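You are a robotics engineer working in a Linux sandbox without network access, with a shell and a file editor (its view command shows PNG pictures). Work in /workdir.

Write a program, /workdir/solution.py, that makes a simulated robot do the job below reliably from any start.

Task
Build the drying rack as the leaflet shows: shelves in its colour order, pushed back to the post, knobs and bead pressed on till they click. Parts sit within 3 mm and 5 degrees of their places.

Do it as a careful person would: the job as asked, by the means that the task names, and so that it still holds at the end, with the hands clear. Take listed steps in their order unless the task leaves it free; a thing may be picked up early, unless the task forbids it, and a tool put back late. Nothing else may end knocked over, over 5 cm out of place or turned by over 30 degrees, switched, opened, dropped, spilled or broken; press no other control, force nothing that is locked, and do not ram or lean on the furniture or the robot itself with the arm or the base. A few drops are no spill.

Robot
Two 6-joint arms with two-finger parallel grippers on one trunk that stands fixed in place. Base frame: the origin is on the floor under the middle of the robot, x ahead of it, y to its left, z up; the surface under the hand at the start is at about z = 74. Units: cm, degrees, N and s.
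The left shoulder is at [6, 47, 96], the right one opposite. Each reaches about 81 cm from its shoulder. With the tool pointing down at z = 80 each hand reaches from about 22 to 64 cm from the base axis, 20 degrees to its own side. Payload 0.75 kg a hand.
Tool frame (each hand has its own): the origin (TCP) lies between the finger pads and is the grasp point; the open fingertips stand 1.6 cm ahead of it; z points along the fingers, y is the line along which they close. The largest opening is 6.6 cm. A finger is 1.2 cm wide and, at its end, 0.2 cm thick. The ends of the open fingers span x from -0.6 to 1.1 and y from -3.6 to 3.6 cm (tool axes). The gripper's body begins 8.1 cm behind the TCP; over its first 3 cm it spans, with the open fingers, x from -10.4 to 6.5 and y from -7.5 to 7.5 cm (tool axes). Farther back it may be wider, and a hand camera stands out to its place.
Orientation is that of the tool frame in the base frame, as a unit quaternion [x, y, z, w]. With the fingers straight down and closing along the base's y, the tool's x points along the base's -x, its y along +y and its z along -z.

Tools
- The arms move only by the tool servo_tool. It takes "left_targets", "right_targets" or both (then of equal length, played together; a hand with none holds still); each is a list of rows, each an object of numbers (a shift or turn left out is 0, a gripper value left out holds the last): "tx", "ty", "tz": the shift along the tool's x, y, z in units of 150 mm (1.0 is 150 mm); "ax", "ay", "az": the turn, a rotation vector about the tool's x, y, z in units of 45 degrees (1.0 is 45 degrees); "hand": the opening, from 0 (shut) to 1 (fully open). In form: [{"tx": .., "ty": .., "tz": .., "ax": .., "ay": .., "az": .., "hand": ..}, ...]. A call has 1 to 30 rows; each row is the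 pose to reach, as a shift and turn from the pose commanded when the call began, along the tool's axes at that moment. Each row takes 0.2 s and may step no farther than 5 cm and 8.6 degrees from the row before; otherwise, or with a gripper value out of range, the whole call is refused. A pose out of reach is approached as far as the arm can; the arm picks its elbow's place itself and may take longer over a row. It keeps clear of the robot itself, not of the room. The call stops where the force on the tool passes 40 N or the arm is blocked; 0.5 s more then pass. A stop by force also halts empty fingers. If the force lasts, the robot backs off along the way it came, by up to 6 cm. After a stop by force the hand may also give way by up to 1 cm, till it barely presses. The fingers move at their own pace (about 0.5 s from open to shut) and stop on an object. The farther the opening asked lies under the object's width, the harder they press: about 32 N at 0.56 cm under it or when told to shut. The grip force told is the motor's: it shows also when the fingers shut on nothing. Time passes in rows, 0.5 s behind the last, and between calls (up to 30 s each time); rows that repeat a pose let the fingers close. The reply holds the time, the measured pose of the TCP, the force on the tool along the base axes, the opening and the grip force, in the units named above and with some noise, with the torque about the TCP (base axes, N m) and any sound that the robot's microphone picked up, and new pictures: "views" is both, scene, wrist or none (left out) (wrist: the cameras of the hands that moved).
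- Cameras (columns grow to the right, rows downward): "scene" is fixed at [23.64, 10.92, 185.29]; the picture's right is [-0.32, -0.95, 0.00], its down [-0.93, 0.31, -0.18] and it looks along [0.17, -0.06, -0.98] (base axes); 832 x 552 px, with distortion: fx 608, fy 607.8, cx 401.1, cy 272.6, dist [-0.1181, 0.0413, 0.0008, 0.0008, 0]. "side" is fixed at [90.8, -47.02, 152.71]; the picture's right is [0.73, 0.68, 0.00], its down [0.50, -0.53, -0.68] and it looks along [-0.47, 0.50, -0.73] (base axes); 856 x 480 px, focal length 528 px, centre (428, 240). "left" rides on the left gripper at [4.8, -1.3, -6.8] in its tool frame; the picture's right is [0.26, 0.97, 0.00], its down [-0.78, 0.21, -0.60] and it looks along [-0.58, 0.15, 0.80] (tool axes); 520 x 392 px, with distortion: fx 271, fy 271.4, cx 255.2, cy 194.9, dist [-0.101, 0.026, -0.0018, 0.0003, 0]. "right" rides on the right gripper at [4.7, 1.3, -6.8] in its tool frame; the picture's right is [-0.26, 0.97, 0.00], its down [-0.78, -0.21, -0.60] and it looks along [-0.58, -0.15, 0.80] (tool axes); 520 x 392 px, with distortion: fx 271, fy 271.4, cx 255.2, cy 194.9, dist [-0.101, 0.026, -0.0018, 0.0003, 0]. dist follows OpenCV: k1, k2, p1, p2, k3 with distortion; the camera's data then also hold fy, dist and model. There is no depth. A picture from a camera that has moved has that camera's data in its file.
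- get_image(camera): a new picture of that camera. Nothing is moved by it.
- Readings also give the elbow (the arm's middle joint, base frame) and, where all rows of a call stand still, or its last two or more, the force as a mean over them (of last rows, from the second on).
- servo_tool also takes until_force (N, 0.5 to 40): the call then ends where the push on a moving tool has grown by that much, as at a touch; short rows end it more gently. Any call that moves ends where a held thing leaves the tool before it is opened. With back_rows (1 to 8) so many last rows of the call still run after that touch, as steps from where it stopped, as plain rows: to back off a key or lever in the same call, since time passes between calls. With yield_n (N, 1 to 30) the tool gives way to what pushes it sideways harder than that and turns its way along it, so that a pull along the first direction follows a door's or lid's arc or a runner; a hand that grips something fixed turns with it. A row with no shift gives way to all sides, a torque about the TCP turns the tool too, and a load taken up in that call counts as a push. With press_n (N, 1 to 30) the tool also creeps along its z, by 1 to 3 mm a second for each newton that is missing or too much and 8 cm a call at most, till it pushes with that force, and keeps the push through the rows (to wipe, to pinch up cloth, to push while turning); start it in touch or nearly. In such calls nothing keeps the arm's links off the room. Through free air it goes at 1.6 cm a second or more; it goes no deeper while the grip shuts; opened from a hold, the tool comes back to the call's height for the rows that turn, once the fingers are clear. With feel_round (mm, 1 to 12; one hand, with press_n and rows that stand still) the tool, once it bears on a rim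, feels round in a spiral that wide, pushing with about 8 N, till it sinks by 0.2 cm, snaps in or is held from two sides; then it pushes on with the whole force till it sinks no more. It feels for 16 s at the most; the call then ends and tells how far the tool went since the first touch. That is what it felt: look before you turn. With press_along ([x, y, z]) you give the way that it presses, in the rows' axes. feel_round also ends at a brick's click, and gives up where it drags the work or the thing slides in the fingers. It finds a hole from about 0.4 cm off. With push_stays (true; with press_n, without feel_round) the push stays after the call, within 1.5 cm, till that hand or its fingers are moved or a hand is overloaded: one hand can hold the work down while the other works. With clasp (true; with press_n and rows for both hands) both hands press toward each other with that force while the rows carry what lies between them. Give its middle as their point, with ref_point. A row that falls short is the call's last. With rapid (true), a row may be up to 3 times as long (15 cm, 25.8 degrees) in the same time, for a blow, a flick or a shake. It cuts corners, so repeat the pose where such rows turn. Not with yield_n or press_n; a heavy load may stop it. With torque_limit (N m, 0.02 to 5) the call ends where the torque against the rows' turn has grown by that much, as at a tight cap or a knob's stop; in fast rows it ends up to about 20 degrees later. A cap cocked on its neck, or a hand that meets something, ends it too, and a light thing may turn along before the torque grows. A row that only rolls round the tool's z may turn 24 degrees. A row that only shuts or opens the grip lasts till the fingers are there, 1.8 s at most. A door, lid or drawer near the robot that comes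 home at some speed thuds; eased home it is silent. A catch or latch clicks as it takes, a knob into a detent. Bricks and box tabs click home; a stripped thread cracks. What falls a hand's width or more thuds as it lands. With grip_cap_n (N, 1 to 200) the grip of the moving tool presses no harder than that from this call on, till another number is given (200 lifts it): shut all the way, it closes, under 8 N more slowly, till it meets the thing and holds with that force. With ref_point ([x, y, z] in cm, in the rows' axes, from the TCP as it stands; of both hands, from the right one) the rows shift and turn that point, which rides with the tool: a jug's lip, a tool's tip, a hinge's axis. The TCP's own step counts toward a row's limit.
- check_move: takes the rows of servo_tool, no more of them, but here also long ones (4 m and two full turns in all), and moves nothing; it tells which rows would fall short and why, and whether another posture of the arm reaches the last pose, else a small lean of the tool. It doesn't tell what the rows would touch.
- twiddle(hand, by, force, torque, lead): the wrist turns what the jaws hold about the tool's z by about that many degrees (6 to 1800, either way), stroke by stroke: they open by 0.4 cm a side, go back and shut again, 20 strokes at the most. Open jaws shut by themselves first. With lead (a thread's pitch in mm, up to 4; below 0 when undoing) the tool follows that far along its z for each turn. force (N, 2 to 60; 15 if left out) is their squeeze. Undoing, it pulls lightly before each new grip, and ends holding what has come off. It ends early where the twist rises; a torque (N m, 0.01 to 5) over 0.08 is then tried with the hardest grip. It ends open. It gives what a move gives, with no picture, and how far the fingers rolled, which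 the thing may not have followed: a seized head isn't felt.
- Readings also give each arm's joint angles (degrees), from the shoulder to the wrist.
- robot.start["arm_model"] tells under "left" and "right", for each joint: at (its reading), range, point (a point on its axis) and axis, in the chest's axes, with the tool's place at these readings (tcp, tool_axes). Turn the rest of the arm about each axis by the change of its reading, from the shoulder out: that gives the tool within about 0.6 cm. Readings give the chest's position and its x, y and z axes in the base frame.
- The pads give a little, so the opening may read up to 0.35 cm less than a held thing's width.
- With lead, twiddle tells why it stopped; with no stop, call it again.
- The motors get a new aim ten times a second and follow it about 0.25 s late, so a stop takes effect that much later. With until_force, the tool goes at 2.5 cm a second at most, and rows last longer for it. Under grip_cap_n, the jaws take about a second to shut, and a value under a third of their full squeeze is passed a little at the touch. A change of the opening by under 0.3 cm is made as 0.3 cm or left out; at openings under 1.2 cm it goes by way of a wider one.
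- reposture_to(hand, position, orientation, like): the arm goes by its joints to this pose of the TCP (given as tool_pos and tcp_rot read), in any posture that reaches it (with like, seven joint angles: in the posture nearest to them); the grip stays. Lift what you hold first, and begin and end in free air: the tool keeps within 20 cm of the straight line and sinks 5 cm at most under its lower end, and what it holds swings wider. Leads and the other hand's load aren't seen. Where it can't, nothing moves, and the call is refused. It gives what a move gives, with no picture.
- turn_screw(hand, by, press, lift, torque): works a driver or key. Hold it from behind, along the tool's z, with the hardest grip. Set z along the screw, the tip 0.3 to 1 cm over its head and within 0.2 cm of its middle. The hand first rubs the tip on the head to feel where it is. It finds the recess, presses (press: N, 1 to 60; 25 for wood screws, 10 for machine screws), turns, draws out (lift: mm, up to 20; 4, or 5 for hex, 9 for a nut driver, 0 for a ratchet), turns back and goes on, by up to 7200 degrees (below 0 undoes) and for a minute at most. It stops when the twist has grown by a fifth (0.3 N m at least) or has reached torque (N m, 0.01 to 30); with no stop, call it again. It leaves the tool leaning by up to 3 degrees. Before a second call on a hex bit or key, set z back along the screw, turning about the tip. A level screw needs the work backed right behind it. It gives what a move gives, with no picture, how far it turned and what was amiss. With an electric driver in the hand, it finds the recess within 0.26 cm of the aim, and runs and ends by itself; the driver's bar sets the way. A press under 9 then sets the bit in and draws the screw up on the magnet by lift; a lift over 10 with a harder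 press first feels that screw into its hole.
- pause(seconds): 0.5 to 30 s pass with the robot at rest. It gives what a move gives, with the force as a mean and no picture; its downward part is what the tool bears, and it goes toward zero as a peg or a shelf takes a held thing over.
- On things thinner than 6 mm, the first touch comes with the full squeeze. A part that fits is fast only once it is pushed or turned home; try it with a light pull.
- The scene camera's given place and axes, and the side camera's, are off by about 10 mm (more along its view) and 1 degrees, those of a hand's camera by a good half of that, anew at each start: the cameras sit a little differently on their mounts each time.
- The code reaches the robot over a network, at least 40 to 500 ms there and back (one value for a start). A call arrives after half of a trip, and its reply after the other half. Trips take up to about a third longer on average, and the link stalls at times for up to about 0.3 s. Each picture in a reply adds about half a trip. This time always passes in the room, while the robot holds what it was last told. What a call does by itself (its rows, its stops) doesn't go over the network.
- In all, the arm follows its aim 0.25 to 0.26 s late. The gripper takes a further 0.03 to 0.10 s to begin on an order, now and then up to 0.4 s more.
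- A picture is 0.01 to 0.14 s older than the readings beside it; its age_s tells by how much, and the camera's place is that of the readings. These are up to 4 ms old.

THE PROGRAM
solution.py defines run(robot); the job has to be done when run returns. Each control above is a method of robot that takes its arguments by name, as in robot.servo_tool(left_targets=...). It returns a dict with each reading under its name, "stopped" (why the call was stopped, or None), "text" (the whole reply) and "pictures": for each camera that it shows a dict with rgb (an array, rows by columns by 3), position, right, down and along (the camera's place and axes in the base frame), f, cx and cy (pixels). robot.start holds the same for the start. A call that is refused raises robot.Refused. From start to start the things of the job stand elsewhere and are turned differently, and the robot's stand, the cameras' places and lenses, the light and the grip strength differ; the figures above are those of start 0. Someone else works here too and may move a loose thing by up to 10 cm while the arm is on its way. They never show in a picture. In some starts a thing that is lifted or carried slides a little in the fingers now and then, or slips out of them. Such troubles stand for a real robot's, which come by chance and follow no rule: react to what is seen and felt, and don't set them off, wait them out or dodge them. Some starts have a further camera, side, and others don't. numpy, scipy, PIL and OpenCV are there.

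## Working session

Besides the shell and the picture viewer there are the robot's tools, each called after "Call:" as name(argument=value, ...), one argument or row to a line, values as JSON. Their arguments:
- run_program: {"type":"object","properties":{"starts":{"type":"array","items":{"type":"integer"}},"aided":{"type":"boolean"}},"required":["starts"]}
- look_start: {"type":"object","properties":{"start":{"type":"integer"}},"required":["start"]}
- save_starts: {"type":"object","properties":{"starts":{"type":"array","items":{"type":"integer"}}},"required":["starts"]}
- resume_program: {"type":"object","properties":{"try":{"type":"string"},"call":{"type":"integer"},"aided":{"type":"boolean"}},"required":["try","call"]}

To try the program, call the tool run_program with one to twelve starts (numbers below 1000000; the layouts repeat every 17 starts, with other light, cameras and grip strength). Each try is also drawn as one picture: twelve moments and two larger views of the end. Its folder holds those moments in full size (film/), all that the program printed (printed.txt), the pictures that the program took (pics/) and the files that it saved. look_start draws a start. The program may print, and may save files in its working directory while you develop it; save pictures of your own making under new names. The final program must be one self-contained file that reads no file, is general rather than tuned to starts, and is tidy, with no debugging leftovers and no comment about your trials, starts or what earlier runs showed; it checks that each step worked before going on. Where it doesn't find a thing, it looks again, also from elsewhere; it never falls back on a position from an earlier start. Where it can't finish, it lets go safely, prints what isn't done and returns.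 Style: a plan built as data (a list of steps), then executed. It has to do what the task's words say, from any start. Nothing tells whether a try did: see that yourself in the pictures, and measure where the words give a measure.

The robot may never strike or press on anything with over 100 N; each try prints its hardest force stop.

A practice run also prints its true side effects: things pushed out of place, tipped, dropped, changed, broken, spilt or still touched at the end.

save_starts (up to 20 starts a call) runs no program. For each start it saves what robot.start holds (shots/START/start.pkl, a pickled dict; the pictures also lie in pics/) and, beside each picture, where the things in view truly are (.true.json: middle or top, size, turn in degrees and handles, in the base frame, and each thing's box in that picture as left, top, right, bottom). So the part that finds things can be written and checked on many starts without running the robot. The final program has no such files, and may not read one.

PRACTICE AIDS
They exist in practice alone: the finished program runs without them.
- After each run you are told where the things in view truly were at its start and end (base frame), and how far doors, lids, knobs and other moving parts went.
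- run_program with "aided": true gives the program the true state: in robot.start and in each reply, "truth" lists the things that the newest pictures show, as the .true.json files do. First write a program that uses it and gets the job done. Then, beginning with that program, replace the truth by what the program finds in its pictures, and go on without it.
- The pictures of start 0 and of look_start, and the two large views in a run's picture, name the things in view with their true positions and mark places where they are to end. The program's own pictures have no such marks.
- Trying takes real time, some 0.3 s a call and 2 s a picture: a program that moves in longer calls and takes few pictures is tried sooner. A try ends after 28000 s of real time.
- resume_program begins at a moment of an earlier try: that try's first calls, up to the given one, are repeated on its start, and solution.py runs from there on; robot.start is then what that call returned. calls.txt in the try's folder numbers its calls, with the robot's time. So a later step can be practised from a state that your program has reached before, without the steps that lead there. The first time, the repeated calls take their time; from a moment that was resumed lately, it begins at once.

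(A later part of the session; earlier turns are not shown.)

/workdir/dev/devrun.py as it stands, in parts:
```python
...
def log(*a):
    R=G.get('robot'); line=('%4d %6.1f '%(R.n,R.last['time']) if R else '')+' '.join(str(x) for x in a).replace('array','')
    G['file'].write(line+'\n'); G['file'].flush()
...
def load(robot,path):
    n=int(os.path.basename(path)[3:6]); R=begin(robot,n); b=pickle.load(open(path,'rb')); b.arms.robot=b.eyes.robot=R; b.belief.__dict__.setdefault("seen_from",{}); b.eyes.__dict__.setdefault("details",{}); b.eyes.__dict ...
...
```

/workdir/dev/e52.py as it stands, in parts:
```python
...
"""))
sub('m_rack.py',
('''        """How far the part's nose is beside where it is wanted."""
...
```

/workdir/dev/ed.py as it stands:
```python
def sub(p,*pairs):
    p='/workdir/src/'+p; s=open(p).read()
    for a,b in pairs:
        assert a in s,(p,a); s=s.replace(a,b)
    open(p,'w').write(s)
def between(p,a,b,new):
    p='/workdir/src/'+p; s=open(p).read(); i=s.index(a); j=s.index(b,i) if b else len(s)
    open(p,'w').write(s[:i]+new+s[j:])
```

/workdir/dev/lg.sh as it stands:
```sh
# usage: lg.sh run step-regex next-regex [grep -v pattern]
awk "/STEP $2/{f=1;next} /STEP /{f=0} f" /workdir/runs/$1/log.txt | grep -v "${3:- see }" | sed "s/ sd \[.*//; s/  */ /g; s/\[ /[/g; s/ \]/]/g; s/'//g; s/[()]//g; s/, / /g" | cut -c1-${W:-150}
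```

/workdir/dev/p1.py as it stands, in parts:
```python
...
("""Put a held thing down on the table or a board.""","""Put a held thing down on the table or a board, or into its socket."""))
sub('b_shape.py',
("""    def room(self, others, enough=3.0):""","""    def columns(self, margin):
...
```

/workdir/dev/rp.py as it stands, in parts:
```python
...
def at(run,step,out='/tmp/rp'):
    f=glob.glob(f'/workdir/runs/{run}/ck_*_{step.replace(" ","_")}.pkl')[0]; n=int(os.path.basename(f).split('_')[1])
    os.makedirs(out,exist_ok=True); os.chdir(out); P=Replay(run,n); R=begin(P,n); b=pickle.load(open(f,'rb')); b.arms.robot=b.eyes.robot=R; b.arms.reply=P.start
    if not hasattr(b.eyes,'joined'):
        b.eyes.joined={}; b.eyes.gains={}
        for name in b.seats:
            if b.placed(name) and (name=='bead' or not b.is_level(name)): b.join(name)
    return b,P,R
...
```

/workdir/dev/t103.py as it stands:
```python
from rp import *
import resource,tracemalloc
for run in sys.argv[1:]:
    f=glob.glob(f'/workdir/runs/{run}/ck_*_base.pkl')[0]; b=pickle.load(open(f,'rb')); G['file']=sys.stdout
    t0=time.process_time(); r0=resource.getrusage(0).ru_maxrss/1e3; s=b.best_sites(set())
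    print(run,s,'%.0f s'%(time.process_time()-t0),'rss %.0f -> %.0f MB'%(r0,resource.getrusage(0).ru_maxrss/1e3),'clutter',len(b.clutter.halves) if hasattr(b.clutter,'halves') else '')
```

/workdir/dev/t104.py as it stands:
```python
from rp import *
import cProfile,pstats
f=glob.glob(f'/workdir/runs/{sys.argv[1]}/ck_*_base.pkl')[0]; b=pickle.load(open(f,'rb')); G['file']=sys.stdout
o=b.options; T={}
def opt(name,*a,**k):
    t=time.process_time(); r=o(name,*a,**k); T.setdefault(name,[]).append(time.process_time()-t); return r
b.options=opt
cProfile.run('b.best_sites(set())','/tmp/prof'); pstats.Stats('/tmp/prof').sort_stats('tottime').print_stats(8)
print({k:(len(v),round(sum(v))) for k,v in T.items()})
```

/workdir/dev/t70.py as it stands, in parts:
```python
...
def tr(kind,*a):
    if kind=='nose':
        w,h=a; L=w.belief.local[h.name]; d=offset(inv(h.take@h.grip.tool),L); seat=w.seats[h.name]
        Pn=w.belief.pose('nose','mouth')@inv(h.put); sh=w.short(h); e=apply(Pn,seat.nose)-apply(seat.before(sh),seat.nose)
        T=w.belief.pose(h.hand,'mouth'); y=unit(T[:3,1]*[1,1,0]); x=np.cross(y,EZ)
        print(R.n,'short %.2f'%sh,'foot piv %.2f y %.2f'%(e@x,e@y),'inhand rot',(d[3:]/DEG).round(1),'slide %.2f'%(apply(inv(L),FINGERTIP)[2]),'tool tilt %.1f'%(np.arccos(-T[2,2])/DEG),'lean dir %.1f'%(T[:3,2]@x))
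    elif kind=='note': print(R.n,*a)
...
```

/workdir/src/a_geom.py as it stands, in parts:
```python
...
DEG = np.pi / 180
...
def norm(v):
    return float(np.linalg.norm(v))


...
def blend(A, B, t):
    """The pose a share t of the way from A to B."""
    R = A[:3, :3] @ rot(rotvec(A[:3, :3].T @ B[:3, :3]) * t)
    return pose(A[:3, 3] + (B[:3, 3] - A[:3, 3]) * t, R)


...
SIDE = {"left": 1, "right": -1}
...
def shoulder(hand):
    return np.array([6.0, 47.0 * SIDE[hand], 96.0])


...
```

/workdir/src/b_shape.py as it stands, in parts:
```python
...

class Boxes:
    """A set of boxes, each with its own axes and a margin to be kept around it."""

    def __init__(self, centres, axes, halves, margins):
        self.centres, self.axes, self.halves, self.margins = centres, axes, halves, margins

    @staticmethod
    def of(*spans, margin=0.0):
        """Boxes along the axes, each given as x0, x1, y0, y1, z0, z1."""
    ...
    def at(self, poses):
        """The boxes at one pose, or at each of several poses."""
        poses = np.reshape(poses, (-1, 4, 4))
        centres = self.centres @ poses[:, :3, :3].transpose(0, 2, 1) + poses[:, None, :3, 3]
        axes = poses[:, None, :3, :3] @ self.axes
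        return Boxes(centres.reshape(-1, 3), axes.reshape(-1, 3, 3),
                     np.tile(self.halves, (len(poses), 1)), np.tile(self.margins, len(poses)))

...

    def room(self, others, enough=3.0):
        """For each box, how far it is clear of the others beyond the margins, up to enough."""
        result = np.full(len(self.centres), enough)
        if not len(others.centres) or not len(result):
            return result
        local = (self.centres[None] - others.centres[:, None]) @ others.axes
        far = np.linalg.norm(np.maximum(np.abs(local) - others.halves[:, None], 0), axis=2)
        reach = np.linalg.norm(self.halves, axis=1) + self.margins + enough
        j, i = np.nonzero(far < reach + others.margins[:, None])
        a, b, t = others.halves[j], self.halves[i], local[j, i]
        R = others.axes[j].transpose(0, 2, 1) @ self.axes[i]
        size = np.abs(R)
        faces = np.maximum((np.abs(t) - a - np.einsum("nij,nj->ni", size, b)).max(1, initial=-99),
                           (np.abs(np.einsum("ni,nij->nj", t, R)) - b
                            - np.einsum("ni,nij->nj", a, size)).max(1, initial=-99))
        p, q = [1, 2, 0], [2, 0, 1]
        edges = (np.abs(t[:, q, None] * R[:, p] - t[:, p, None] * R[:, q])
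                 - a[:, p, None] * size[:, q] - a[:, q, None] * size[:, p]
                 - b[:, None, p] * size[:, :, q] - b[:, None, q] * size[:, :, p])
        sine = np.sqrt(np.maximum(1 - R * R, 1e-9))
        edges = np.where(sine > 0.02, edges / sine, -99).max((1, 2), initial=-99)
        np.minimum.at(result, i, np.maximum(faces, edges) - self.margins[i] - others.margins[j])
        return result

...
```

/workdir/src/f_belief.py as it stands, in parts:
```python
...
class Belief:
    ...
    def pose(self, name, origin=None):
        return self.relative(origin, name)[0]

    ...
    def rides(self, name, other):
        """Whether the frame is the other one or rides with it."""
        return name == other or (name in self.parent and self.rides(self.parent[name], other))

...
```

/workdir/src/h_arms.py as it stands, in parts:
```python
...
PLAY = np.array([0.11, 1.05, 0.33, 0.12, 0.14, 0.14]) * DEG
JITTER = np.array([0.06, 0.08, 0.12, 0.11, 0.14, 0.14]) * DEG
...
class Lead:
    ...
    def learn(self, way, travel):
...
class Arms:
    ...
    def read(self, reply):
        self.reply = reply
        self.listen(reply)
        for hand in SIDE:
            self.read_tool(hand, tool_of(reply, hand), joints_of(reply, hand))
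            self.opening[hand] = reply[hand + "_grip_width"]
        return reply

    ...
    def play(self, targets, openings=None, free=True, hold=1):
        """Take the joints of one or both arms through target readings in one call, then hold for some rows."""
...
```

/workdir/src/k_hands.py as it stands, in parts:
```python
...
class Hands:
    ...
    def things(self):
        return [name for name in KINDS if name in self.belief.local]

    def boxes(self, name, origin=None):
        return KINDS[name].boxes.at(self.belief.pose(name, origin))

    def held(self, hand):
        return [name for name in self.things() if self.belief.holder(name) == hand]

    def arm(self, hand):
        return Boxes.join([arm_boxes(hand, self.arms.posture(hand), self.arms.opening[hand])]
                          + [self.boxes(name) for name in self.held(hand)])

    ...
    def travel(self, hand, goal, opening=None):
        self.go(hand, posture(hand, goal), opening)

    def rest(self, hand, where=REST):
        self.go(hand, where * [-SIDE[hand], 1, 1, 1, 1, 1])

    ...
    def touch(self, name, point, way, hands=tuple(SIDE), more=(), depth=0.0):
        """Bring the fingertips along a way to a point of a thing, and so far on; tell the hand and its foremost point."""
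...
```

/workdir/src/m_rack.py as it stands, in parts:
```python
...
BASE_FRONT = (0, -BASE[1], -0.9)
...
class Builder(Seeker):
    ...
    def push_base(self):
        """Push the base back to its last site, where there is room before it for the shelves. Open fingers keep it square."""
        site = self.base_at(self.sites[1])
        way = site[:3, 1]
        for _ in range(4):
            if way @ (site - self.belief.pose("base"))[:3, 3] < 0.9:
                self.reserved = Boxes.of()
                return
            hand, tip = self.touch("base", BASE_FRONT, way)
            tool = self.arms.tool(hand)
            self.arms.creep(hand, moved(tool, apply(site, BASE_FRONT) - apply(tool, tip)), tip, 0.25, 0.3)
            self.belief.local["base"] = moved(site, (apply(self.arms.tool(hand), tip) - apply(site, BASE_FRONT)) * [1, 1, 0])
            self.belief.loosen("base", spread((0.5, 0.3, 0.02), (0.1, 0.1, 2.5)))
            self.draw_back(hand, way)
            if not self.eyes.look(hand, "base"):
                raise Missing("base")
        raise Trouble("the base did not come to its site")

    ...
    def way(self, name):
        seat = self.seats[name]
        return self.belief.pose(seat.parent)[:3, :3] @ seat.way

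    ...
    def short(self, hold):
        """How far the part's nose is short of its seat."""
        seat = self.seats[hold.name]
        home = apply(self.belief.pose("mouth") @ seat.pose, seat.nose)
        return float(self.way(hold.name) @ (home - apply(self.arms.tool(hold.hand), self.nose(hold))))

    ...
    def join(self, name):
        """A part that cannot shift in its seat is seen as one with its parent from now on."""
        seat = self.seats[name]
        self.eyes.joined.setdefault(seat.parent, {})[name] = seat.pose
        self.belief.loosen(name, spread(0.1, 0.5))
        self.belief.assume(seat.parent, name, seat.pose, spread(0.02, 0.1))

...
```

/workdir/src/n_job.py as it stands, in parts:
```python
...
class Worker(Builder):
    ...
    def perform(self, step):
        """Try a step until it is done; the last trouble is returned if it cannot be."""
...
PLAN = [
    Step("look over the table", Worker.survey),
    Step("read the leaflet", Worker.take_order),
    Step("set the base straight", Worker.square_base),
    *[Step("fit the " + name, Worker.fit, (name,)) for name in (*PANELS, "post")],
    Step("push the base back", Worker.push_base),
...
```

```bash
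cd /workdir/dev; cat > e54.py <<'EOF'
from ed import *
sub('b_shape.py',
("""        if not len(others.centres) or not len(result):
            return result
        local = (self.centres[None] - others.centres[:, None]) @ others.axes
        far = np.linalg.norm(np.maximum(np.abs(local) - others.halves[:, None], 0), axis=2)
        reach = np.linalg.norm(self.halves, axis=1) + self.margins + enough
        j, i = np.nonzero(far < reach + others.margins[:, None])
""","""        if not len(others.centres) or not len(result):
            return result
        if len(result) > BATCH:
            return np.concatenate([self[k:k + BATCH].room(others, enough) for k in range(0, len(result), BATCH)])
        reach = np.linalg.norm(self.halves, axis=1) + self.margins + enough
        others = others.within((self.centres - reach[:, None]).min(0), (self.centres + reach[:, None]).max(0))
        local = (self.centres[None] - others.centres[:, None]) @ others.axes
        outside = np.maximum(np.abs(local) - others.halves[:, None], 0)
        j, i = np.nonzero(np.einsum("jik,jik->ji", outside, outside) < (reach + others.margins[:, None]) ** 2)
"""),
("""    def room(self, others, enough=3.0):
""",'''    def within(self, low, high):
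        """The boxes that may reach into the space between two corners."""
        extent = np.einsum("nij,nj->ni", np.abs(self.axes), self.halves) + self.margins[:, None]
        return self[((self.centres + extent > low) & (self.centres - extent < high)).all(1)]

    def room(self, others, enough=3.0):
'''),
("class Boxes:","BATCH = 2048\n\n\nclass Boxes:"))
sub('m_rack.py',
("""                return
            hand, tip = self.touch("base", BASE_FRONT, way)
""","""                return
            rack = Boxes.join([self.boxes(name, "base") for name in self.things() if self.belief.rides(name, "base")])
            lane = rack.at([blend(self.belief.pose("base"), site, share) for share in (0.35, 0.7, 1.0)])
            for hand in SIDE:
                if self.arm(hand).room(lane).min() < 2.5:
                    self.rest(hand)
            hand, tip = self.touch("base", BASE_FRONT, way)
"""))
EOF
python e54.py; python t103.py 054_start136;  python t104.py 054_start136 | cut -c1-250 | grep -v "^$" | sed -n '6,9p;$p'; cd ..; python dev/summ.py runs/054_* | cut -c1-260
```

```text
  note site cost 11.5 nearer 4 []
054_start136 (array([41.04,  0.94, -1.43]), array([45.  ,  1.5 , -1.43])) 19 s rss 98 -> 113 MB clutter 29
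   ncalls  tottime  percall  cumtime  percall filename:lineno(function)
17550/11080    6.792    0.000   11.104    0.001 /workdir/src/b_shape.py:198(room)
   416562    2.709    0.000    2.709    0.000 {method 'reduce' of 'numpy.ufunc' objects}
    82066    1.271    0.000    1.271    0.000 {built-in method numpy._core._multiarray_umath.c_einsum}
{'yoke': (300, 3), 'rod': (300, 2), 'blue shelf': (254, 3), 'green shelf': (218, 2), 'yellow shelf': (194, 1), 'red shelf': (168, 1), 'post': (136, 7), 'right panel': (28, 0), 'left panel': (10, 0)}
054_start136 bead@242 95s po3 N10 snap; greenS@408 87s gr2
054_start137 RP@101 71s pe2 w3; post@152 232s pe8 w12 T:the post does not go in; bead@432 87s po3 N8 snap; blueS@495 75s gr2; greenS@595 75s gr2; yellowK@754 127s pe4 w4 po1 N12 snap; redS@884 78s gr2
054_start138 RP@84 88s w1 T:the right panel is not where it was; bead@273 124s w1 po3 N12 T:the bead is not where it was,snap; blueK@393 125s gr3 w1 po1 N12 snap
054_start139 
054_start140 bead@240 83s w1 po3 N6 snap; blueS@302 88s gr2 po1; blueK@367 237s gr2 pe5 w7 po1 N10 T:the move was hindered: row 2 (row 2: the arm would,T:the blue shelf is not where it was,T:the blue knob is not where it was,snap
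054_start141 bead@250 102s w1 po3 N16 snap; blueS@313 104s gr2 po1; yellowS@556 86s gr2
054_start142 LP@43 142s pe5 w7; yoke@214 346s gr2 STOP,T:the move was hindered: stopped in row 8 (right han,T:the yoke is not where it was,T:the base cannot be found,T:the move was hindered: stopped in row 3 (right han,T:the move was hindered: stopped in row 5
054_start143 base@10 99s gr3 STOP; bead@263 89s w1 po3 N8 snap
054_start144 RP@78 240s pe11 w14 T:the right panel does not go in; bead@395 92s po3 N14 snap; blueS@461 78s gr2; greenS@587 74s gr2; yellowS@700 76s gr2 STOP,T:the move was hindered: stopped in row 6 (left hand; redS@847 83s gr2
054_start150 bead@264 92s po3 N10 snap; blueS@322 95s gr2; greenK@505 108s pe3 w3 po1 N10 snap; check4@781 66s po3
054_start151 bead@239 91s w1 po3 N16 snap; blueS@301 98s gr2 po1; greenS@435 79s gr2
054_start152 bead@257 126s w1 po3 N16 T:the bead is not where it was,snap; blueS@338 100s gr2 T:the blue shelf is not where it was
```

```bash
cd /workdir; for c in check3 check4; do W=110 bash dev/lg.sh 054_start143 $c | grep -v "seat rod\|nose"; echo; done; W=110 bash dev/lg.sh 054_start144 check4 | grep -v "seat rod\|nose"
```

```text
 661 923.7 note lean 0.02
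 663 923.7 seat blue shelf [0.02 -0.09 -0.07 0.29 -0.13 -0.64]
 665 923.7 seat green shelf [0. 0.15 -0.12 -0.35 0.48 0.73]
 667 923.7 seat yellow shelf [0.01 0.09 -0.08 0.07 -0.28 -0.08]
 675 936.9 miss poke [0.17 -0.1 0.19]
 682 947.1 note lean 0.00
 684 947.1 seat blue shelf [0.02 -0.1 -0.06 0.3 -0.33 -0.6]
 686 947.1 seat green shelf [0.01 0.15 -0.13 -0.56 0.68 0.64]
 688 947.1 seat yellow shelf [0.01 0.09 -0.08 0.02 -0.33 -0.07]

 807 1109.2 note lean -0.00
 809 1109.2 seat blue shelf [0. -0.08 -0.04 0.33 -0.12 -0.51]
 811 1109.2 seat green shelf [-0.02 0.2 -0.12 -0.5 0.99 0.82]
 813 1109.2 seat yellow shelf [0.02 0.22 -0.09 -0.26 -0.07 -0.04]
 815 1109.2 seat red shelf [-0.03 -0.2 -0.03 0.23 -0.23 0.83]
 825 1126.4 miss take [0.11 -0.13 -0.07]
 827 1128.5 note grip green shelf 3.29 for 3.38 force 33.2
 840 1146.3 miss poke [-0.06 0.06 -0.23]
 843 1149.6 seat red shelf [-0.04 0.04 -0.03 0.06 -0.09 0.82]
 847 1156.0 note lean -0.04
 849 1156.0 seat blue shelf [0.02 -0.09 -0.05 0.21 -0.47 -0.54]
 851 1156.0 seat green shelf [-0.02 -0.15 -0.11 -0.33 -0.11 -0.59]
 853 1156.0 seat yellow shelf [0.01 0.21 -0.1 -0.4 0.23 -0.04]
 855 1156.0 seat red shelf [-0.04 0.07 -0.04 0.04 -0.07 0.88]

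 953 1359.5 note lean 0.02
 955 1359.5 seat blue shelf [0.05 -0.06 -0.04 0.16 -0.3 -0.54]
 957 1359.5 seat green shelf [0.06 0.08 -0.09 -0.21 0.03 0.09]
 959 1359.5 seat yellow shelf [0. 0.16 -0.07 -0.14 -0.22 -0.54]
 961 1359.5 seat red shelf [-0.05 -0.15 -0.06 0.04 0.12 -0.31]
 969 1373.9 miss poke [-0.01 0.05 0.16]
 976 1383.9 note lean -0.01
 978 1383.9 seat blue shelf [0.05 -0.04 -0.07 0.12 -0.28 -0.51]
 980 1383.9 seat green shelf [0.04 0.1 -0.11 -0.18 0.14 0.12]
 982 1383.9 seat yellow shelf [-0.02 0.19 -0.08 -0.12 -0.24 -0.36]
 984 1383.9 seat red shelf [-0.04 -0.14 -0.06 0.16 0.12 -0.34]
```

```bash
cd /workdir; ls runs/054_start143 runs/054_start143/film | head -60 | tr '\n' ' '; ls runs/054_start143/pics | grep -c true; cat > dev/t105.py <<'EOF'
import re,numpy as np
# run: base(x,y,yaw), post, shelves x4, knobs x4, panels
D={136:((45.2,2.4),(50.9,3.2),[(42.3,1.9),(42.3,2.0),(42.2,2.0),(42.3,2.0)],[(35.8,1.1),(35.9,1.0),(35.7,1.3),(35.9,1.0)],[(43.6,7.9),(45.2,-3.4),(44.4,2.3)]),
137:((45.5,4.8),(51.1,4.8),[(42.5,4.9),(42.5,4.9),(42.5,4.8),(42.5,4.9)],[(36,5),(36,4.8),(36,4.8),(36,5)],[(44.7,10.6),(44.7,-.8),(44.7,4.9)]),
138:((45,4.3),(50.7,5),[(42,4),(42,4),(42.2,4.1),(42,4.1)],[(35.5,3.2),(35.5,3.2),(35.7,3.4),(35.5,3.4)],[(43.6,9.9),(44.8,-1.4),(44.2,4.2)]),
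140:((44.4,5.7),(50.1,6.8),[(41.5,5.1),(41.6,5.1),(41.5,5.1),(41.5,5.2)],[(35.1,3.8),(35.2,3.8),(35.1,3.8),(35.1,4)],[(42.6,11.2),(44.7,-.1),(43.7,5.6)]),
141:((47.1,-8),(52.8,-7.9),[(44.1,-8.1),(44.2,-8.1),(44.1,-8.1),(44.2,-8)],[(37.6,-8.2),(37.6,-8.3),(37.6,-8.2),(37.7,-8.2)],[(46.2,-2.3),(46.5,-13.8),(46.3,-8.1)]),
143:((45.5,-.6),(51.3,.3),[(42.5,-1),(42.4,-.9),(42.8,-1),(42.6,-1)],[(36,-1.9),(36,-1.8),(36.3,-1.9),(36.2,-2)],[(43.9,5),(45.6,-6.3),(44.8,-.6)]),
144:((44.9,4.4),(50.6,4.6),[(41.8,4.3),(42,4.2),(42,4.3),(41.7,4.3)],[(35.3,4.2),(35.4,4.1),(35.5,4.2),(35.2,4.2)],[(43.9,10),(44.2,-1.3),(44.1,4.4)]),
150:((45.2,-6),(50.5,-8.2),[(42.4,-4.9),(42.4,-5),(42.5,-5),(42.5,-5)],[(36.4,-2.5),(36.4,-2.6),(36.4,-2.6),(36.4,-2.7)],[(46.6,-.4),(42.3,-11),(44.4,-5.7)]),
151:((45.6,-.2),(51.2,.7),[(42.6,-.7),(42.6,-.7),(42.6,-.8),(42.7,-.7)],[(36.1,-1.7),(36.2,-1.7),(36.1,-1.7),(36.2,-1.8)],[(43.9,5.2),(45.7,-6),(44.8,-.4)]),
152:((47.2,-1.4),(53,-1.3),[(44.2,-1.5),(44.2,-1.5),(44.4,-1.5),(44.2,-1.5)],[(37.7,-1.7),(37.7,-1.6),(37.9,-1.5),(37.7,-1.6)],[(46.3,4.2),(46.6,-7.2),(46.5,-1.5)])}
np.set_printoptions(precision=2,suppress=True); E=[]
for s,(B,P,S,K,W) in D.items():
    B,P,S,K,W=map(np.array,(B,P,S,K,W)); x=W[1]-W[0]; x/=np.linalg.norm(x); y=np.array([-x[1],x[0]])
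    o=(B@y+(W@y+0.8).sum())/4; t=((S@y-o+3.0)+(K@y-o+9.55))/2
    L=open(f'/workdir/runs/054_start{s}/log.txt').read()
    e=np.array([float(re.findall(r'seat %s shelf \[\s*\S+\s+(\S+)'%c,L)[-1]) for c in('blue','green','yellow','red')])
    print(s,'true',t,'est',e,'post %.2f'%(P@y-o-5.63)); E.append(e-t)
E=np.array(E); print(E.mean(0),E.std(0))
EOF
python dev/t105.py
```

```text
runs/054_start143: calls.pkl calls.txt ck_000_survey.pkl ck_009_leaflet.pkl ck_010_base.pkl ck_061_left_panel.pkl ck_087_right_panel.pkl ck_123_post.pkl ck_151_push.pkl ck_162_yoke.pkl ck_193_rod.pkl ck_263_bead.pkl ck_326_blue_shelf.pkl ck_326_room.pkl ck_362_blue_knob.pkl ck_397_check1.pkl ck_436_green_shelf.pkl ck_474_green_knob.pkl ck_511_check2.pkl ck_540_yellow_shelf.pkl ck_580_yellow_knob.pkl ck_657_check3.pkl ck_690_red_shelf.pkl ck_726_red_knob.pkl ck_803_check4.pkl ck_857_end.pkl film film.png log.txt ov pics printed.txt solution.py  runs/054_start143/film: 00_0s.png 01_59s.png 02_94s.png 03_137s.png 04_196s.png 05_274s.png 06_383s.png 07_531s.png 08_729s.png 09_856s.png 10_1001s.png 11_1166s.png 0
136 true [ 0.07  0.12 -0.01  0.12] est [ 0.02  0.07 -0.06  0.07] post 0.13
137 true [0.03 0.03 0.03 0.03] est [-0.    0.03 -0.02  0.01] post -0.03
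138 true [-0.01 -0.01  0.2   0.  ] est [ 0.01 -0.03  0.18 -0.03] post 0.11
140 true [0.01 0.11 0.01 0.04] est [ 0.03  0.11 -0.02  0.05] post 0.13
141 true [-0.    0.05 -0.    0.1 ] est [-0.02 -0.01 -0.1   0.03] post 0.05
143 true [-0.08 -0.12  0.21  0.06] est [-0.09 -0.15  0.21  0.07] post 0.19
144 true [-0.05  0.1   0.15 -0.15] est [-0.04  0.1   0.19 -0.14] post 0.10
150 true [0.05 0.09 0.14 0.16] est [0.01 0.06 0.12 0.12] post 0.13
151 true [-0.04  0.01 -0.05  0.05] est [-0.04  0.03 -0.07  0.03] post 0.06
152 true [-0.03 -0.03  0.18 -0.03] est [ 0.01  0.02  0.21 -0.05] post 0.12
[-0.01 -0.01 -0.02 -0.02] [0.03 0.03 0.04 0.03]
```

```bash
cd /workdir; W=96 bash dev/lg.sh 054_start144 "right panel" | sed 's/lean.*//' | grep -v "^ *[0-9]* [0-9.]* nose [2-4]" | awk '/wiggled/{next} {print}' | cut -c1-100 | head -70
```

```text
 78 152.4 note choice right panel right cost 0.3 grip 14 stops 2
 83 162.0 miss take [0.08 0.11 0.13]
 85 164.2 note grip right panel 0.86 for 0.86 force 33.1
 91 174.1 note peck right panel 1.6 [0. 0.] mouth [-0.01 -0.01 -0.]
 94 177.7 nose 1.70 [0.38 -0.21 0.] [-0.45 -1.17 0.15] [2.7 6.2 1.4] 
 98 184.6 nose 1.36 [-0. 0.03 -0.] [0.07 0.04 -0.33] [2.8 4.0 1.1] 
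 100 184.6 nose 1.39 [-0.01 -0.02 -0.] [-0.12 0.12 -0.35] [2.8 4.0 1.1] 
 101 187.7 nose 1.33 [0.04 -0.01 0.] [0.08 -0.04 -0.25] [2.5 5.1 0.9] 
 103 187.7 nose 1.38 [-0.01 0.01 -0.] [0.04 0.13 -0.23] [2.5 5.1 0.9] 
 106 194.6 nose 1.19 [0.05 -0.01 0.] [0.57 0.12 0.11] [-2.0 -1.7 -0.3] 
 107 197.2 nose 1.45 [-0.52 0.56 -0.] [0.97 1.05 -0.07] [3.1 8.5 16.5] 
 109 197.2 nose 1.47 [-0.07 0.02 -0.] [-0.68 -0.38 -0.51] [3.1 8.5 16.5] 
 112 204.1 nose 1.21 [0.1 0.02 0.] [0.52 0.03 -0.2] [-6.9 -10.3 -4.5] 
 113 206.7 nose 1.43 [-0.35 0.72 -0.] [1.48 0.97 0.16] [3.5 6.9 14.8] 
 115 206.7 nose 1.48 [-0.11 0.02 -0.] [-0.61 0.13 -0.03] [3.5 6.9 14.8] 
 118 213.6 nose 1.50 [-0.02 -0.18 -0.] [-0.93 0.37 -1.46] [6.6 9.4 11.2] 
 118 213.6 note swung -0.7
 118 213.6 note peck right panel 1.6 [0. 0.] mouth [0. -0.02 -0.]
 122 220.6 nose 1.53 [-0.07 0.03 -0.] [0.03 0.19 -0.05] [3.5 6.0 2.2] 
 124 220.6 nose 1.52 [-0.08 -0.08 -0.] [-0.33 0.2 -0.16] [3.5 6.0 2.2] 
 127 227.4 nose 1.60 [-0.16 -0.38 -0.] [-0.66 0.26 -0.13] [3.5 5.3 6.8] 
 127 227.4 note swung -1.2
 127 227.4 note peck right panel 1.6 [0.06 0.08] mouth [0.01 -0.02 -0.]
 131 234.3 nose 1.71 [-0.17 0.17 -0.] [0.33 0.32 -0.27] [3.1 4.2 2.0] 
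 133 234.3 nose 1.72 [-0.18 0.11 -0.] [0.15 0.25 -0.31] [3.1 4.2 2.0] 
 136 241.2 nose 1.60 [0.07 -0.36 0.] [-0.61 -0.09 -0.03] [-1.8 -2.7 -0.4] 
 136 241.2 note swung -1.2
 136 241.2 note peck right panel 1.6 [-0.1 -0.03] mouth [0.01 -0.02 -0.]
 148 257.7 nose 1.88 [0.17 -0.38 0.] [-0.44 -0.01 1.3] [-2.7 -3.6 -1.1] 
 148 257.7 note rim 0.28 -> 0.02
 148 257.7 note swung -1.1
 148 257.7 note peck right panel 1.6 [0.09 -0.03] mouth [-0.13 -0.16 0.25]
 155 267.2 nose 1.88 [-0.19 -0.02 0.] [0.46 0.58 0.18] [0.3 1.3 1.2] 
 157 267.2 nose 1.88 [-0.23 -0.06 0.] [0.32 0.6 0.16] [0.3 1.3 1.2] 
 160 274.0 nose 1.59 [0.12 -0.7 -0.] [-0.86 -0.03 1.55] [-0.8 -0.7 0.4] 
 160 274.0 note swung -1.3
 160 274.0 note peck right panel 1.6 [-0.06 0.08] mouth [-0.13 -0.17 0.25]
 164 281.2 nose 1.93 [-0.21 0.26 0.] [0.59 0.68 -0.13] [1.6 1.6 2.0] 
 167 283.8 nose 1.87 [-0.21 0.36 0.] [0.66 0.58 0.21] [1.1 3.0 2.8] 
 169 283.8 nose 1.93 [-0.22 0.34 0.] [0.57 0.62 0.09] [1.1 3.0 2.8] 
 172 290.6 nose 1.52 [0.25 -0.49 -0.] [-0.81 -0.29 1.] [0.3 3.2 2.0] 
 172 290.6 note swung -1.2
 172 290.6 note peck right panel 1.6 [-0. -0.1] mouth [-0.13 -0.17 0.26]
 176 297.8 nose 1.94 [-0.09 0.09 0.] [0.35 0.53 0.17] [-0.5 1.1 1.3] 
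 178 297.8 nose 1.97 [-0.09 0.01 0.] [0.12 0.51 0.08] [-0.5 1.1 1.3] 
 179 300.4 nose 1.72 [-0.09 0.08 0.] [0.36 0.52 0.04] [1.9 2.6 2.2] 
 181 300.4 nose 1.77 [-0.09 0.03 0.] [0.2 0.5 -0.] [1.9 2.6 2.2] 
 184 307.2 nose 1.45 [0.26 -0.67 -0.] [-0.74 -0.22 0.89] [-0.8 -2.6 -0.6] 
 184 307.2 note swung -1.3
 184 307.2 TROUBLE the right panel does not go in
 192 316.5 nose 5.03 [-0.09 0.08 0.] [0.36 0.53 0.01] [-6.3 -10.5 -4.6] 
 192 316.5 note peck right panel 1.6 [0. 0.] mouth [-0.04 -0.02 0.01]
 196 322.7 nose 1.85 [-0.15 0.18 0.] [0.52 0.75 -0.02] [1.1 1.9 2.9] 
 198 322.7 nose 1.88 [-0.16 0.08 0.] [0.23 0.69 -0.12] [1.1 1.9 2.9] 
 199 325.2 nose 1.80 [-0.16 0.09 0.] [0.33 0.67 -0.05] [0.0 1.5 2.9] 
 201 325.2 nose 1.84 [-0.18 0.1 0.] [0.3 0.7 -0.12] [0.0 1.5 2.9] 
 204 332.0 nose 1.55 [0.08 -0.35 -0.] [-0.19 0.05 1.31] [1.9 5.4 6.4] 
 204 332.0 note swung -0.9
 204 332.0 note peck right panel 1.6 [0. 0.] mouth [-0.04 -0.03 0.02]
 208 339.1 nose 1.84 [-0.07 0.01 0.] [0.17 0.46 -0.19] [0.9 1.3 2.2] 
 210 339.1 nose 1.90 [-0.17 -0.16 0.] [-0.35 0.78 -0.22] [0.9 1.3 2.2] 
 211 341.7 nose 1.64 [-0.05 0.01 0.] [0.23 0.43 0.04] [1.2 1.1 2.5] 
 213 341.7 nose 1.70 [-0.06 0. 0.] [0.19 0.46 -0.05] [1.2 1.1 2.5] 
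 216 348.5 nose 1.54 [0.14 -0.37 -0.] [-0.64 -0.21 1.32] [4.1 6.0 8.4] 
 216 348.5 note swung -1.7
 216 348.5 note peck right panel 1.6 [0.01 0.17] mouth [-0.04 -0.03 0.02]
 220 355.9 nose 1.63 [-0.12 0.19 0.] [0.23 0.27 -0.06] [0.6 2.6 2.0] 
 222 355.9 nose 1.68 [-0.15 0.06 0.] [-0.09 0.31 -0.14] [0.6 2.6 2.0] 
 225 362.8 nose 1.53 [0.06 -0.19 -0.] [-0.56 -0.11 0.23] [-1.7 -3.2 3.0] 
 225 362.8 note swung -1.9
```

```bash
cd /workdir/dev; cat > t106.py <<'EOF'
"""Replay a step with the code of a backup and show the shoulder."""
from rp import *
run,step,lo,hi=sys.argv[1],sys.argv[2],int(sys.argv[3]),int(sys.argv[4])
b,P,R=at(run,step); play=b.arms.play
def p(targets,openings=None,free=True,hold=1):
    h=next(iter(targets)); q0=b.belief.joints[h].copy(); l0=b.arms.lead[h].now[1]; r=play(targets,openings,free,hold); q1=b.belief.joints[h]; T=np.array(targets[h])
    if lo<=P.n<=hi and b.engaged: print(P.n,'F' if free else '-',len(T),'j2 want lo %.2f end %.2f got %.2f'%tuple(np.r_[T[:,1].min()-q0[1],T[-1,1]-q0[1],q1[1]-q0[1]]/DEG),'lead %.2f->%.2f play %.2f'%(l0/DEG,b.arms.lead[h].now[1]/DEG,b.arms.lead[h].play[1]/DEG),'err',(q1-T[-1])[[0,2,3,4]]/DEG,'short %.2f'%b.short(b.engaged))
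    if P.n>hi: raise SystemExit
    return r
b.arms.play=p
s=PLAN[[short(s) for s in PLAN].index(step)]; b.perform(s)
EOF
python t106.py 054_start144 "right panel" 90 172
```

```text
92 F 7 j2 want lo -1.17 end -1.12 got -0.19 lead 0.44->0.68 play 0.79 err [ 0.18  0.12 -0.46  0.04] short 1.66
95 F 9 j2 want lo -1.17 end -1.11 got -0.87 lead 0.56->0.70 play 0.78 err [-0.09 -0.   -0.06 -0.09] short 2.38
98 - 5 j2 want lo -0.27 end -0.09 got -0.14 lead 0.57->0.83 play 0.78 err [ 0.02 -0.38 -0.07  0.44] short 1.36
101 - 5 j2 want lo -0.03 end 0.02 got -0.07 lead 0.79->0.87 play 0.78 err [ 0.07 -0.26 -0.12  0.41] short 1.33
104 - 26 j2 want lo 0.25 end 0.69 got -0.04 lead 0.78->1.51 play 0.78 err [-0.02 -0.02  0.1   0.1 ] short 1.15
107 - 5 j2 want lo 0.94 end 1.17 got 0.35 lead 1.38->1.59 play 0.78 err [-0.03 -1.29 -0.15  0.68] short 1.45
110 - 26 j2 want lo -1.84 end -0.84 got -1.29 lead 1.44->1.23 play 0.78 err [-0.02 -0.41  0.09  0.48] short 1.18
113 - 5 j2 want lo 0.65 end 0.95 got -0.41 lead 1.14->2.14 play 0.78 err [ 0.05 -0.44 -0.63  0.14] short 1.43
116 - 26 j2 want lo 0.25 end 0.69 got -0.05 lead 2.07->1.52 play 0.78 err [-0.13 -0.3  -0.38  0.09] short 1.47
119 F 10 j2 want lo -0.93 end -0.80 got -0.48 lead 1.49->0.58 play 0.78 err [ 0.02 -0.1  -0.29  0.32] short 2.35
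122 - 5 j2 want lo -0.23 end -0.00 got -0.13 lead 0.51->0.91 play 0.78 err [-0.02 -0.59  0.13  0.52] short 1.53
125 - 26 j2 want lo 0.24 end 0.69 got -0.14 lead 0.78->1.61 play 0.78 err [ 0.04 -0.27  0.15 -0.06] short 1.54
128 F 9 j2 want lo -0.26 end -0.14 got -0.01 lead 1.52->0.69 play 0.78 err [-0.    0.17 -0.11 -0.17] short 2.40
131 - 5 j2 want lo -0.02 end 0.22 got -0.14 lead 0.65->1.13 play 0.78 err [ 0.07 -0.45 -0.13  0.45] short 1.71
134 - 26 j2 want lo 0.25 end 0.69 got -0.12 lead 1.01->1.59 play 0.78 err [-0.05 -0.02  0.06  0.12] short 1.57
137 F 10 j2 want lo -0.71 end -0.56 got -0.92 lead 1.48->1.07 play 0.78 err [-0.01 -0.45  0.03  0.45] short 3.19
140 - 8 j2 want lo 0.29 end 0.68 got -0.18 lead 0.99->1.64 play 0.78 err [ 0.02 -0.22  0.18  0.23] short 2.05
143 - 5 j2 want lo 0.54 end 0.74 got -0.01 lead 1.58->1.52 play 0.78 err [ 0.01 -0.32  0.06  0.21] short 2.01
146 - 26 j2 want lo 0.24 end 0.69 got -0.07 lead 1.44->1.54 play 0.78 err [-0.   -0.08  0.27  0.05] short 1.86
149 F 9 j2 want lo 0.42 end 0.53 got -0.08 lead 1.47->1.34 play 0.78 err [ 0.02 -0.44  0.12  0.37] short 3.43
152 - 8 j2 want lo 0.38 end 0.75 got -0.10 lead 1.23->1.63 play 0.78 err [-0.02 -0.17  0.09  0.22] short 2.02
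155 - 5 j2 want lo 0.53 end 0.70 got -0.12 lead 1.48->1.61 play 0.78 err [ 0.1   0.09 -0.04 -0.02] short 1.88
158 - 26 j2 want lo 0.24 end 0.69 got -0.09 lead 1.52->1.56 play 0.78 err [ 0.06  0.23  0.2  -0.03] short 1.55
161 F 10 j2 want lo 0.52 end 0.62 got -0.03 lead 1.48->1.38 play 0.78 err [-0.06 -0.04 -0.01 -0.09] short 3.28
164 - 8 j2 want lo 0.48 end 0.82 got 0.03 lead 1.27->1.57 play 0.78 err [ 0.12 -0.04 -0.17  0.02] short 1.93
167 - 5 j2 want lo 0.58 end 0.74 got 0.10 lead 1.53->1.43 play 0.78 err [ 0.08 -0.16 -0.2  -0.08] short 1.87
170 - 26 j2 want lo 0.25 end 0.69 got 0.15 lead 1.40->1.32 play 0.78 err [0.05 0.01 0.14 0.28] short 1.47
```

```bash
cd /workdir/dev; cat > t107.py <<'EOF'
"""Record what the leads learn from, by replay."""
from rp import *
import copy
out={}
for run in sys.argv[2:]:
    ev={h:[] for h in SIDE}; first=None
    for step in ['base','left panel','right panel','post','push','yoke','rod','bead','blue shelf','blue knob']:
        if not glob.glob(f'/workdir/runs/{run}/ck_*_{step.replace(" ","_")}.pkl'): break
        b,P,R=at(run,step,'/tmp/rp'+sys.argv[1]); first=first or copy.deepcopy(b.arms.lead)
        for h in SIDE:
            def wrap_(h,L,learn):
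                def f(way,travel):
                    n=L.now.copy(); learn(way,travel); ev[h].append((P.n,step,way.copy(),travel.copy(),n,L.now-n,bool(b.engaged and b.engaged.hand==h),tuple(b.held(h))))
                return f
            L=b.arms.lead[h]; L.learn=wrap_(h,L,L.learn)
        try: b.perform(PLAN[[short(s) for s in PLAN].index(step)])
        except (AssertionError,KeyError) as e: print(run,step,e); break
    out[run]=first,ev
    pickle.dump(out,open('/workdir/dev/leads%s.pkl'%sys.argv[1],'wb'))
EOF
cp ../src/m_rack.py /tmp/m_rack.new; cp ../src_bak_054/m_rack.py ../src/m_rack.py; (python t107.py a 054_start{136,137,138,140,141} > /tmp/a.txt 2>&1 & python t107.py b 054_start{144,150,151,152} >/tmp/b.txt 2>&1 & sleep 8; cp /tmp/m_rack.new ../src/m_rack.py; wait); cat /tmp/a.txt /tmp/b.txt | cut -c1-150
```

```text
fit the post: the post does not go in
fit the right panel: the right panel is not where it was
press the bead on: the bead is not where it was
press knob 1 on: the move was hindered: row 2 (row 2: the arm would meet the robot's body; short by 0.4 cm and 1.0 degrees)
press knob 1 on: the blue shelf is not where it was
press knob 1 on: the blue knob is not where it was
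fit the right panel: the right panel does not go in
press the bead on: the bead is not where it was
slide shelf 1 in: the blue shelf is not where it was
```

```bash
cd /workdir/dev; cat > t108.py <<'EOF'
from rp import *
D={**pickle.load(open('leadsa.pkl','rb')),**pickle.load(open('leadsb.pkl','rb'))}
def sim(infl=0,load=0,q0=0.02,gate=6,qp=0.1,jit=1,qt=0.008,inflp=0,qp0=0):
    E=[]
    for run,(first,ev) in D.items():
        for h in SIDE:
            play=first[h].play.copy(); cov=first[h].cov.copy(); d=np.zeros(6); last=()
            for n,step,way,travel,now,chg,eng,held in ev[h]:
                now=now+d; n0=now.copy()
                if held!=last and any('panel' in x for x in held+last): cov[:,0,0]+=(load*DEG)**2
                last=held
                cov[:,0,0]+=(q0*DEG)**2+(qt*norm(travel))**2; cov[:,1,1]+=(min(qp*norm(travel),.12)*PLAY)**2+(qp0*PLAY)**2
                if eng: E.append(np.where(way,way*play-now,np.nan)/DEG)
                for j in np.flatnonzero(way):
                    row=np.array([1.,-way[j]]); e=way[j]*play[j]-now[j]; v=row@cov[j]@row+(jit*JITTER[j])**2*(1+20*norm(travel))
                    g=cov[j]@row/max(v,e*e/gate); c=g*e; cov[j]-=np.outer(g,row@cov[j]); now[j]+=c[0]; play[j]=np.clip(play[j]+c[1],.5*PLAY[j],1.6*PLAY[j])
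                    x=max(e*e-4*v,0); cov[j,0,0]+=infl*x; cov[j,1,1]+=inflp*x
                d+=now-n0-chg
    E=np.array(E); return len(E),np.sqrt(np.nanmean(E**2,0)).round(3),np.nanmedian(np.abs(E),0)[1:3].round(3),(np.abs(E[:,1])>.3).sum()
np.set_printoptions(precision=3)
for k in [{},dict(infl=.05),dict(infl=.2),dict(inflp=.05),dict(infl=.05,inflp=.05),dict(load=.3),dict(q0=.05),dict(q0=.1),dict(gate=20),dict(qp0=.05),dict(qp0=.1),dict(q0=.05,qp0=.05),dict(q0=.05,qp0=.05,gate=12,load=.3)]: print(k,*sim(**k))
EOF
python t108.py
```

```text
{} 227 [0.114 0.3   0.341 0.33  0.281 0.257] [0.148 0.184] 50
{'infl': 0.05} 227 [0.114 0.3   0.342 0.329 0.283 0.257] [0.148 0.184] 48
{'infl': 0.2} 227 [0.114 0.303 0.345 0.329 0.285 0.258] [0.158 0.185] 49
{'inflp': 0.05} 227 [0.114 0.298 0.341 0.331 0.281 0.258] [0.148 0.184] 48
{'infl': 0.05, 'inflp': 0.05} 227 [0.114 0.299 0.342 0.329 0.283 0.258] [0.158 0.187] 49
{'load': 0.3} 227 [0.115 0.295 0.339 0.324 0.282 0.256] [0.148 0.187] 50
{'q0': 0.05} 227 [0.114 0.298 0.34  0.326 0.282 0.257] [0.147 0.185] 50
{'q0': 0.1} 227 [0.115 0.295 0.341 0.318 0.285 0.256] [0.153 0.187] 48
{'gate': 20} 227 [0.114 0.295 0.336 0.326 0.282 0.257] [0.148 0.175] 49
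{'qp0': 0.05} 227 [0.114 0.3   0.341 0.33  0.281 0.258] [0.147 0.187] 48
{'qp0': 0.1} 227 [0.114 0.308 0.341 0.331 0.28  0.258] [0.155 0.184] 49
{'q0': 0.05, 'qp0': 0.05} 227 [0.114 0.299 0.341 0.326 0.281 0.257] [0.149 0.183] 46
{'q0': 0.05, 'qp0': 0.05, 'gate': 12, 'load': 0.3} 227 [0.115 0.291 0.337 0.315 0.283 0.257] [0.153 0.177] 45
```

```bash
cd /workdir/dev; cat > t109.py <<'EOF'
import re,glob,sys,numpy as np,collections
num=lambda s:np.array(s.split(),float)
for step,gate in(('post',1.8),('left panel',1.6),('right panel',1.6)):
  C=collections.Counter()
  for d in sorted(glob.glob('/workdir/runs/0[45]*/log.txt')):
    s=open(d).read()
    if 'STEP '+step not in s: continue
    L=s.split('STEP '+step)[1].split('STEP')[0]; pks=L.split('note peck')[1:]
    for k,pk in enumerate(pks):
        ok=k==len(pks)-1
        if 'wiggled' not in pk: C['clean',ok]+=1; continue
        N=re.findall(r'\n *(\d+) +\S+ +nose +(\S+) \[(.*?)\]',pk.split('wiggled')[0]); sh=float(N[-2][1])-gate
        C['air' if sh>0.12 else 'rim' if sh>-0.2 else 'in',ok]+=1
  print(step,sorted(C.items()))
EOF
python t109.py; cd ..; W=96 bash dev/lg.sh 054_start137 "post" | sed 's/lean.*//' | grep -v "^ *[0-9]* [0-9.]* nose [2-4]\.[2-9]" | awk '/wiggled/{next} {print}' | cut -c1-100 | cut -d' ' -f2,4- | head -52
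```

```text
post [(('air', False), 26), (('air', True), 11), (('clean', True), 23), (('in', False), 4), (('in', True), 3), (('rim', False), 47), (('rim', True), 20)]
left panel [(('air', False), 3), (('air', True), 6), (('clean', True), 17), (('in', True), 3), (('rim', False), 20), (('rim', True), 27)]
right panel [(('air', False), 12), (('air', True), 6), (('clean', False), 1), (('clean', True), 21), (('in', False), 1), (('rim', False), 21), (('rim', True), 25)]
152 note choice post left cost 0.3 grip 5 stops 2
159 miss take [0.12 -0.03 0.03]
161 note grip post 1.05 for 1.19 force 32.8
167 note peck post 1.8 [0. 0.] mouth [-0.04 -0.01 -0.]
171 nose 1.78 [0.42 0.17 0.] [0.32 -1.18 0.22] [6.4 -5.8 13.2] 
173 nose 1.24 [-0.2 0.01 0.] [-0.21 1.41 0.24] [6.4 -5.8 13.2] 
174 nose 1.15 [0.78 0.27 0.] [0.72 -1.77 0.68] [7.8 -8.3 16.0] 
176 nose 1.75 [-0.15 -0.16 -0.] [-0.93 2.39 1.15] [7.8 -8.3 16.0] 
179 nose 1.80 [-0.52 -0.16 -0.] [0.19 1.93 2.21] [10.5 -8.6 4.9] 
179 note swung 9.2
182 nose 1.78 [-0.56 -0.07 0.] [1.37 2.33 1.98] [-8.8 8.2 4.7] 
182 note swung back 0.7
182 note peck post 1.8 [0. 0.] mouth [-0.01 0.01 -0.]
186 nose 1.81 [0.39 0.2 0.] [0.44 -0.61 -0.15] [7.2 -5.5 10.7] 
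188 nose 1.72 [0.06 -0.01 -0.] [-0.23 0.95 0.04] [7.2 -5.5 10.7] 
191 nose 1.67 [-0.02 0. 0.] [-0.06 0.68 -3.02] [9.3 -8.2 15.4] 
192 nose 1.66 [0.41 0.19 -0.] [0.27 -0.94 0.05] [8.1 -7.6 12.9] 
194 nose 1.66 [0.09 0.02 -0.] [-0.32 0.67 0.02] [8.1 -7.6 12.9] 
197 nose 1.78 [-0.16 0.29 -0.] [1.35 1.11 -3.42] [4.4 -3.2 8.3] 
197 note swung 6.3
200 nose 1.77 [-0.19 0.28 -0.] [1.76 0.93 -3.36] [-8.2 9.0 3.5] 
200 note swung back -0.1
200 note peck post 1.8 [0.06 0.08] mouth [-0. 0.02 0.]
203 nose 1.82 [-0.24 -0.13 0.] [-0.61 0.12 0.38] [5.0 -5.1 2.6] 
207 nose 1.70 [-0.24 -0.02 0.] [-0.09 0.09 0.03] [-6.0 6.0 4.3] 
209 nose 1.71 [-0.33 -0.19 0.] [-0.62 0.56 0.06] [-6.0 6.0 4.3] 
212 nose 1.68 [-0.14 -0.07 0.] [-0.12 0.99 -0.77] [2.2 -4.7 10.9] 
213 nose 1.65 [0.47 0.15 -0.] [0.1 -0.78 0.17] [3.8 -3.8 11.8] 
215 nose 1.67 [-0.08 0.03 -0.] [-0.25 1.9 -0.15] [3.8 -3.8 11.8] 
218 nose 1.72 [-0.25 -0.14 0.] [-0. 0.61 0.32] [-9.8 8.1 3.9] 
218 note swung 4.7
221 nose 1.68 [-0.29 -0.09 0.] [0.77 1.33 0.31] [-6.0 5.4 6.1] 
221 note swung back 1.0
221 note peck post 1.8 [-0.1 -0.03] mouth [-0.01 0.02 0.]
225 nose 1.70 [0.37 0.37 -0.] [0.28 -0.49 0.25] [2.0 -2.2 7.0] 
227 nose 1.75 [0.13 0.19 -0.] [-0.29 0.59 0.15] [2.0 -2.2 7.0] 
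230 nose 1.65 [-0.02 0.02 -0.] [-0.32 1.39 -2.36] [3.5 -3.6 11.2] 
231 nose 1.65 [0.43 0.1 -0.] [0.21 -0.41 -0.15] [1.1 -1.9 6.1] 
233 nose 1.64 [0.04 0.02 -0.] [0. 1.51 0.06] [1.1 -1.9 6.1] 
236 nose 1.66 [-0.11 0.01 0.] [0.95 1.71 -2.93] [4.6 -3.1 10.7] 
236 note swung 7.1
239 nose 1.63 [-0.1 0.07 -0.] [1.69 2.21 -2.54] [-10.2 9.5 2.4] 
239 note swung back 0.8
239 note peck post 1.8 [0.09 -0.03] mouth [-0.01 0.03 0.]
242 nose 2.16 [-0.18 -0.18 0.] [-0.73 0.34 0.71] [5.6 -4.8 1.9] 
243 nose 1.49 [0.37 0.04 -0.] [0.14 -0.55 0.16] [8.2 -6.4 10.3] 
245 nose 1.55 [-0.11 -0.22 0.] [-0.83 1.64 0.24] [8.2 -6.4 10.3] 
246 nose 1.53 [0.97 0.06 -0.] [0.37 -1.47 0.28] [5.6 -6.8 15.0] 
248 nose 1.56 [-0.08 0.06 -0.] [0.65 3.27 -2.13] [5.6 -6.8 15.0] 
249 nose 1.53 [1.28 0.02 -0.] [0.37 -2. 0.54] [7.8 -8.2 16.6] 
251 nose 1.57 [-0.03 0.04 -0.] [0.55 4.03 1.1] [7.8 -8.2 16.6] 
254 nose 1.64 [-0.43 0.01 0.] [1.74 1.74 -0.43] [-7.6 6.8 4.7] 
```

```bash
cd /workdir; W=120 bash dev/lg.sh 054_start140 "blue knob" XXX | sed 's/lean.*//' | awk '/TROUBLE/{for(i=NR-7;i<NR;i++) if(i in L && i>p) print L[i]; print; p=NR} /choice|peck/{print; p=NR} {L[NR]=$0}' | cut -d' ' -f2,4-
```

```text
369 note choice blue knob left cost 0.3 grip 4 stops 2
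382 note peck blue knob 1.0 [0. 0.] mouth [-0.02 0. -0.01]
400 note peck blue knob 1.0 [0. 0.] mouth [-0.01 0.01 -0.01]
421 note peck blue knob 1.0 [0.06 0.08] mouth [-0.01 0.01 -0.01]
439 note peck blue knob 1.0 [-0.1 -0.03] mouth [-0.01 0.01 -0.01]
451 see right blue knob sup 0.71 n 21 far 23 sur 2 [0.03 0.01 -0.04 -0.04 -0.41 0.19]
451 nose 0.36 [0.04 0.02 0.] [1.43 0.07 -0.73] [-3.7 8.2 1.9] 
452 press 2 sunk 0.35 left [-0.07 0.16 -0.34 0.36 0.26 -0.12] [-0.6 -0.6 2.4]
453 press 4 sunk 0.93 left [-0.11 0.14 -0.58 -0.09 0.33 -0.17] [-0.4 -2.0 2.8]
454 press 6 sunk 1.39 left [-0.06 0.05 -0.46 -0.45 0.08 0.02] [-3.0 -0.8 8.5]
455 press 8 sunk 1.52 left [-0.04 -0.04 -0.13 -0.84 -0.41 -0.27] [-1.8 -2.2 15.2]
456 ! servo_tool None {left hand out of reach approached as far as the arm can: "row 2 row 2: the arm would meet 
456 TROUBLE the move was hindered: row 2 row 2: the arm would meet the robots body; short by 0.4 cm and 1.0 degre
460 see left blue knob sup 0.87 n 62 far 10 sur 1 [0. -0.02 0.03 7.2 1. 1.08]
463 see left blue knob sup 0.88 n 62 far 10 sur 15 [-0.01 -0.01 0.22 -3.54 -0.3 -0.78]
469 see left blue knob sup 0.94 n 78 far 12 sur 2 [-0.01 0.03 0.23 0. 0.22 -0.07]
471 see right blue shelf sup 0.27 n 640 far 21 sur 15 [-0.19 -0.33 0.08 0.17 -0.06 0.33]
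471 TROUBLE the blue shelf is not where it was
491 note choice blue knob left cost 1.3 grip 2 stops 2
493 see left blue knob sup 0.03 n 76 far 13 sur 3 [-0.11 -0.01 -0.03 0. 0.16 -0.1]
493 TROUBLE the blue knob is not where it was
503 note choice blue knob left cost 2.6 grip 6 stops 2
516 note peck blue knob 1.0 [0. 0.] mouth [-0.01 -0.01 -0.]
```

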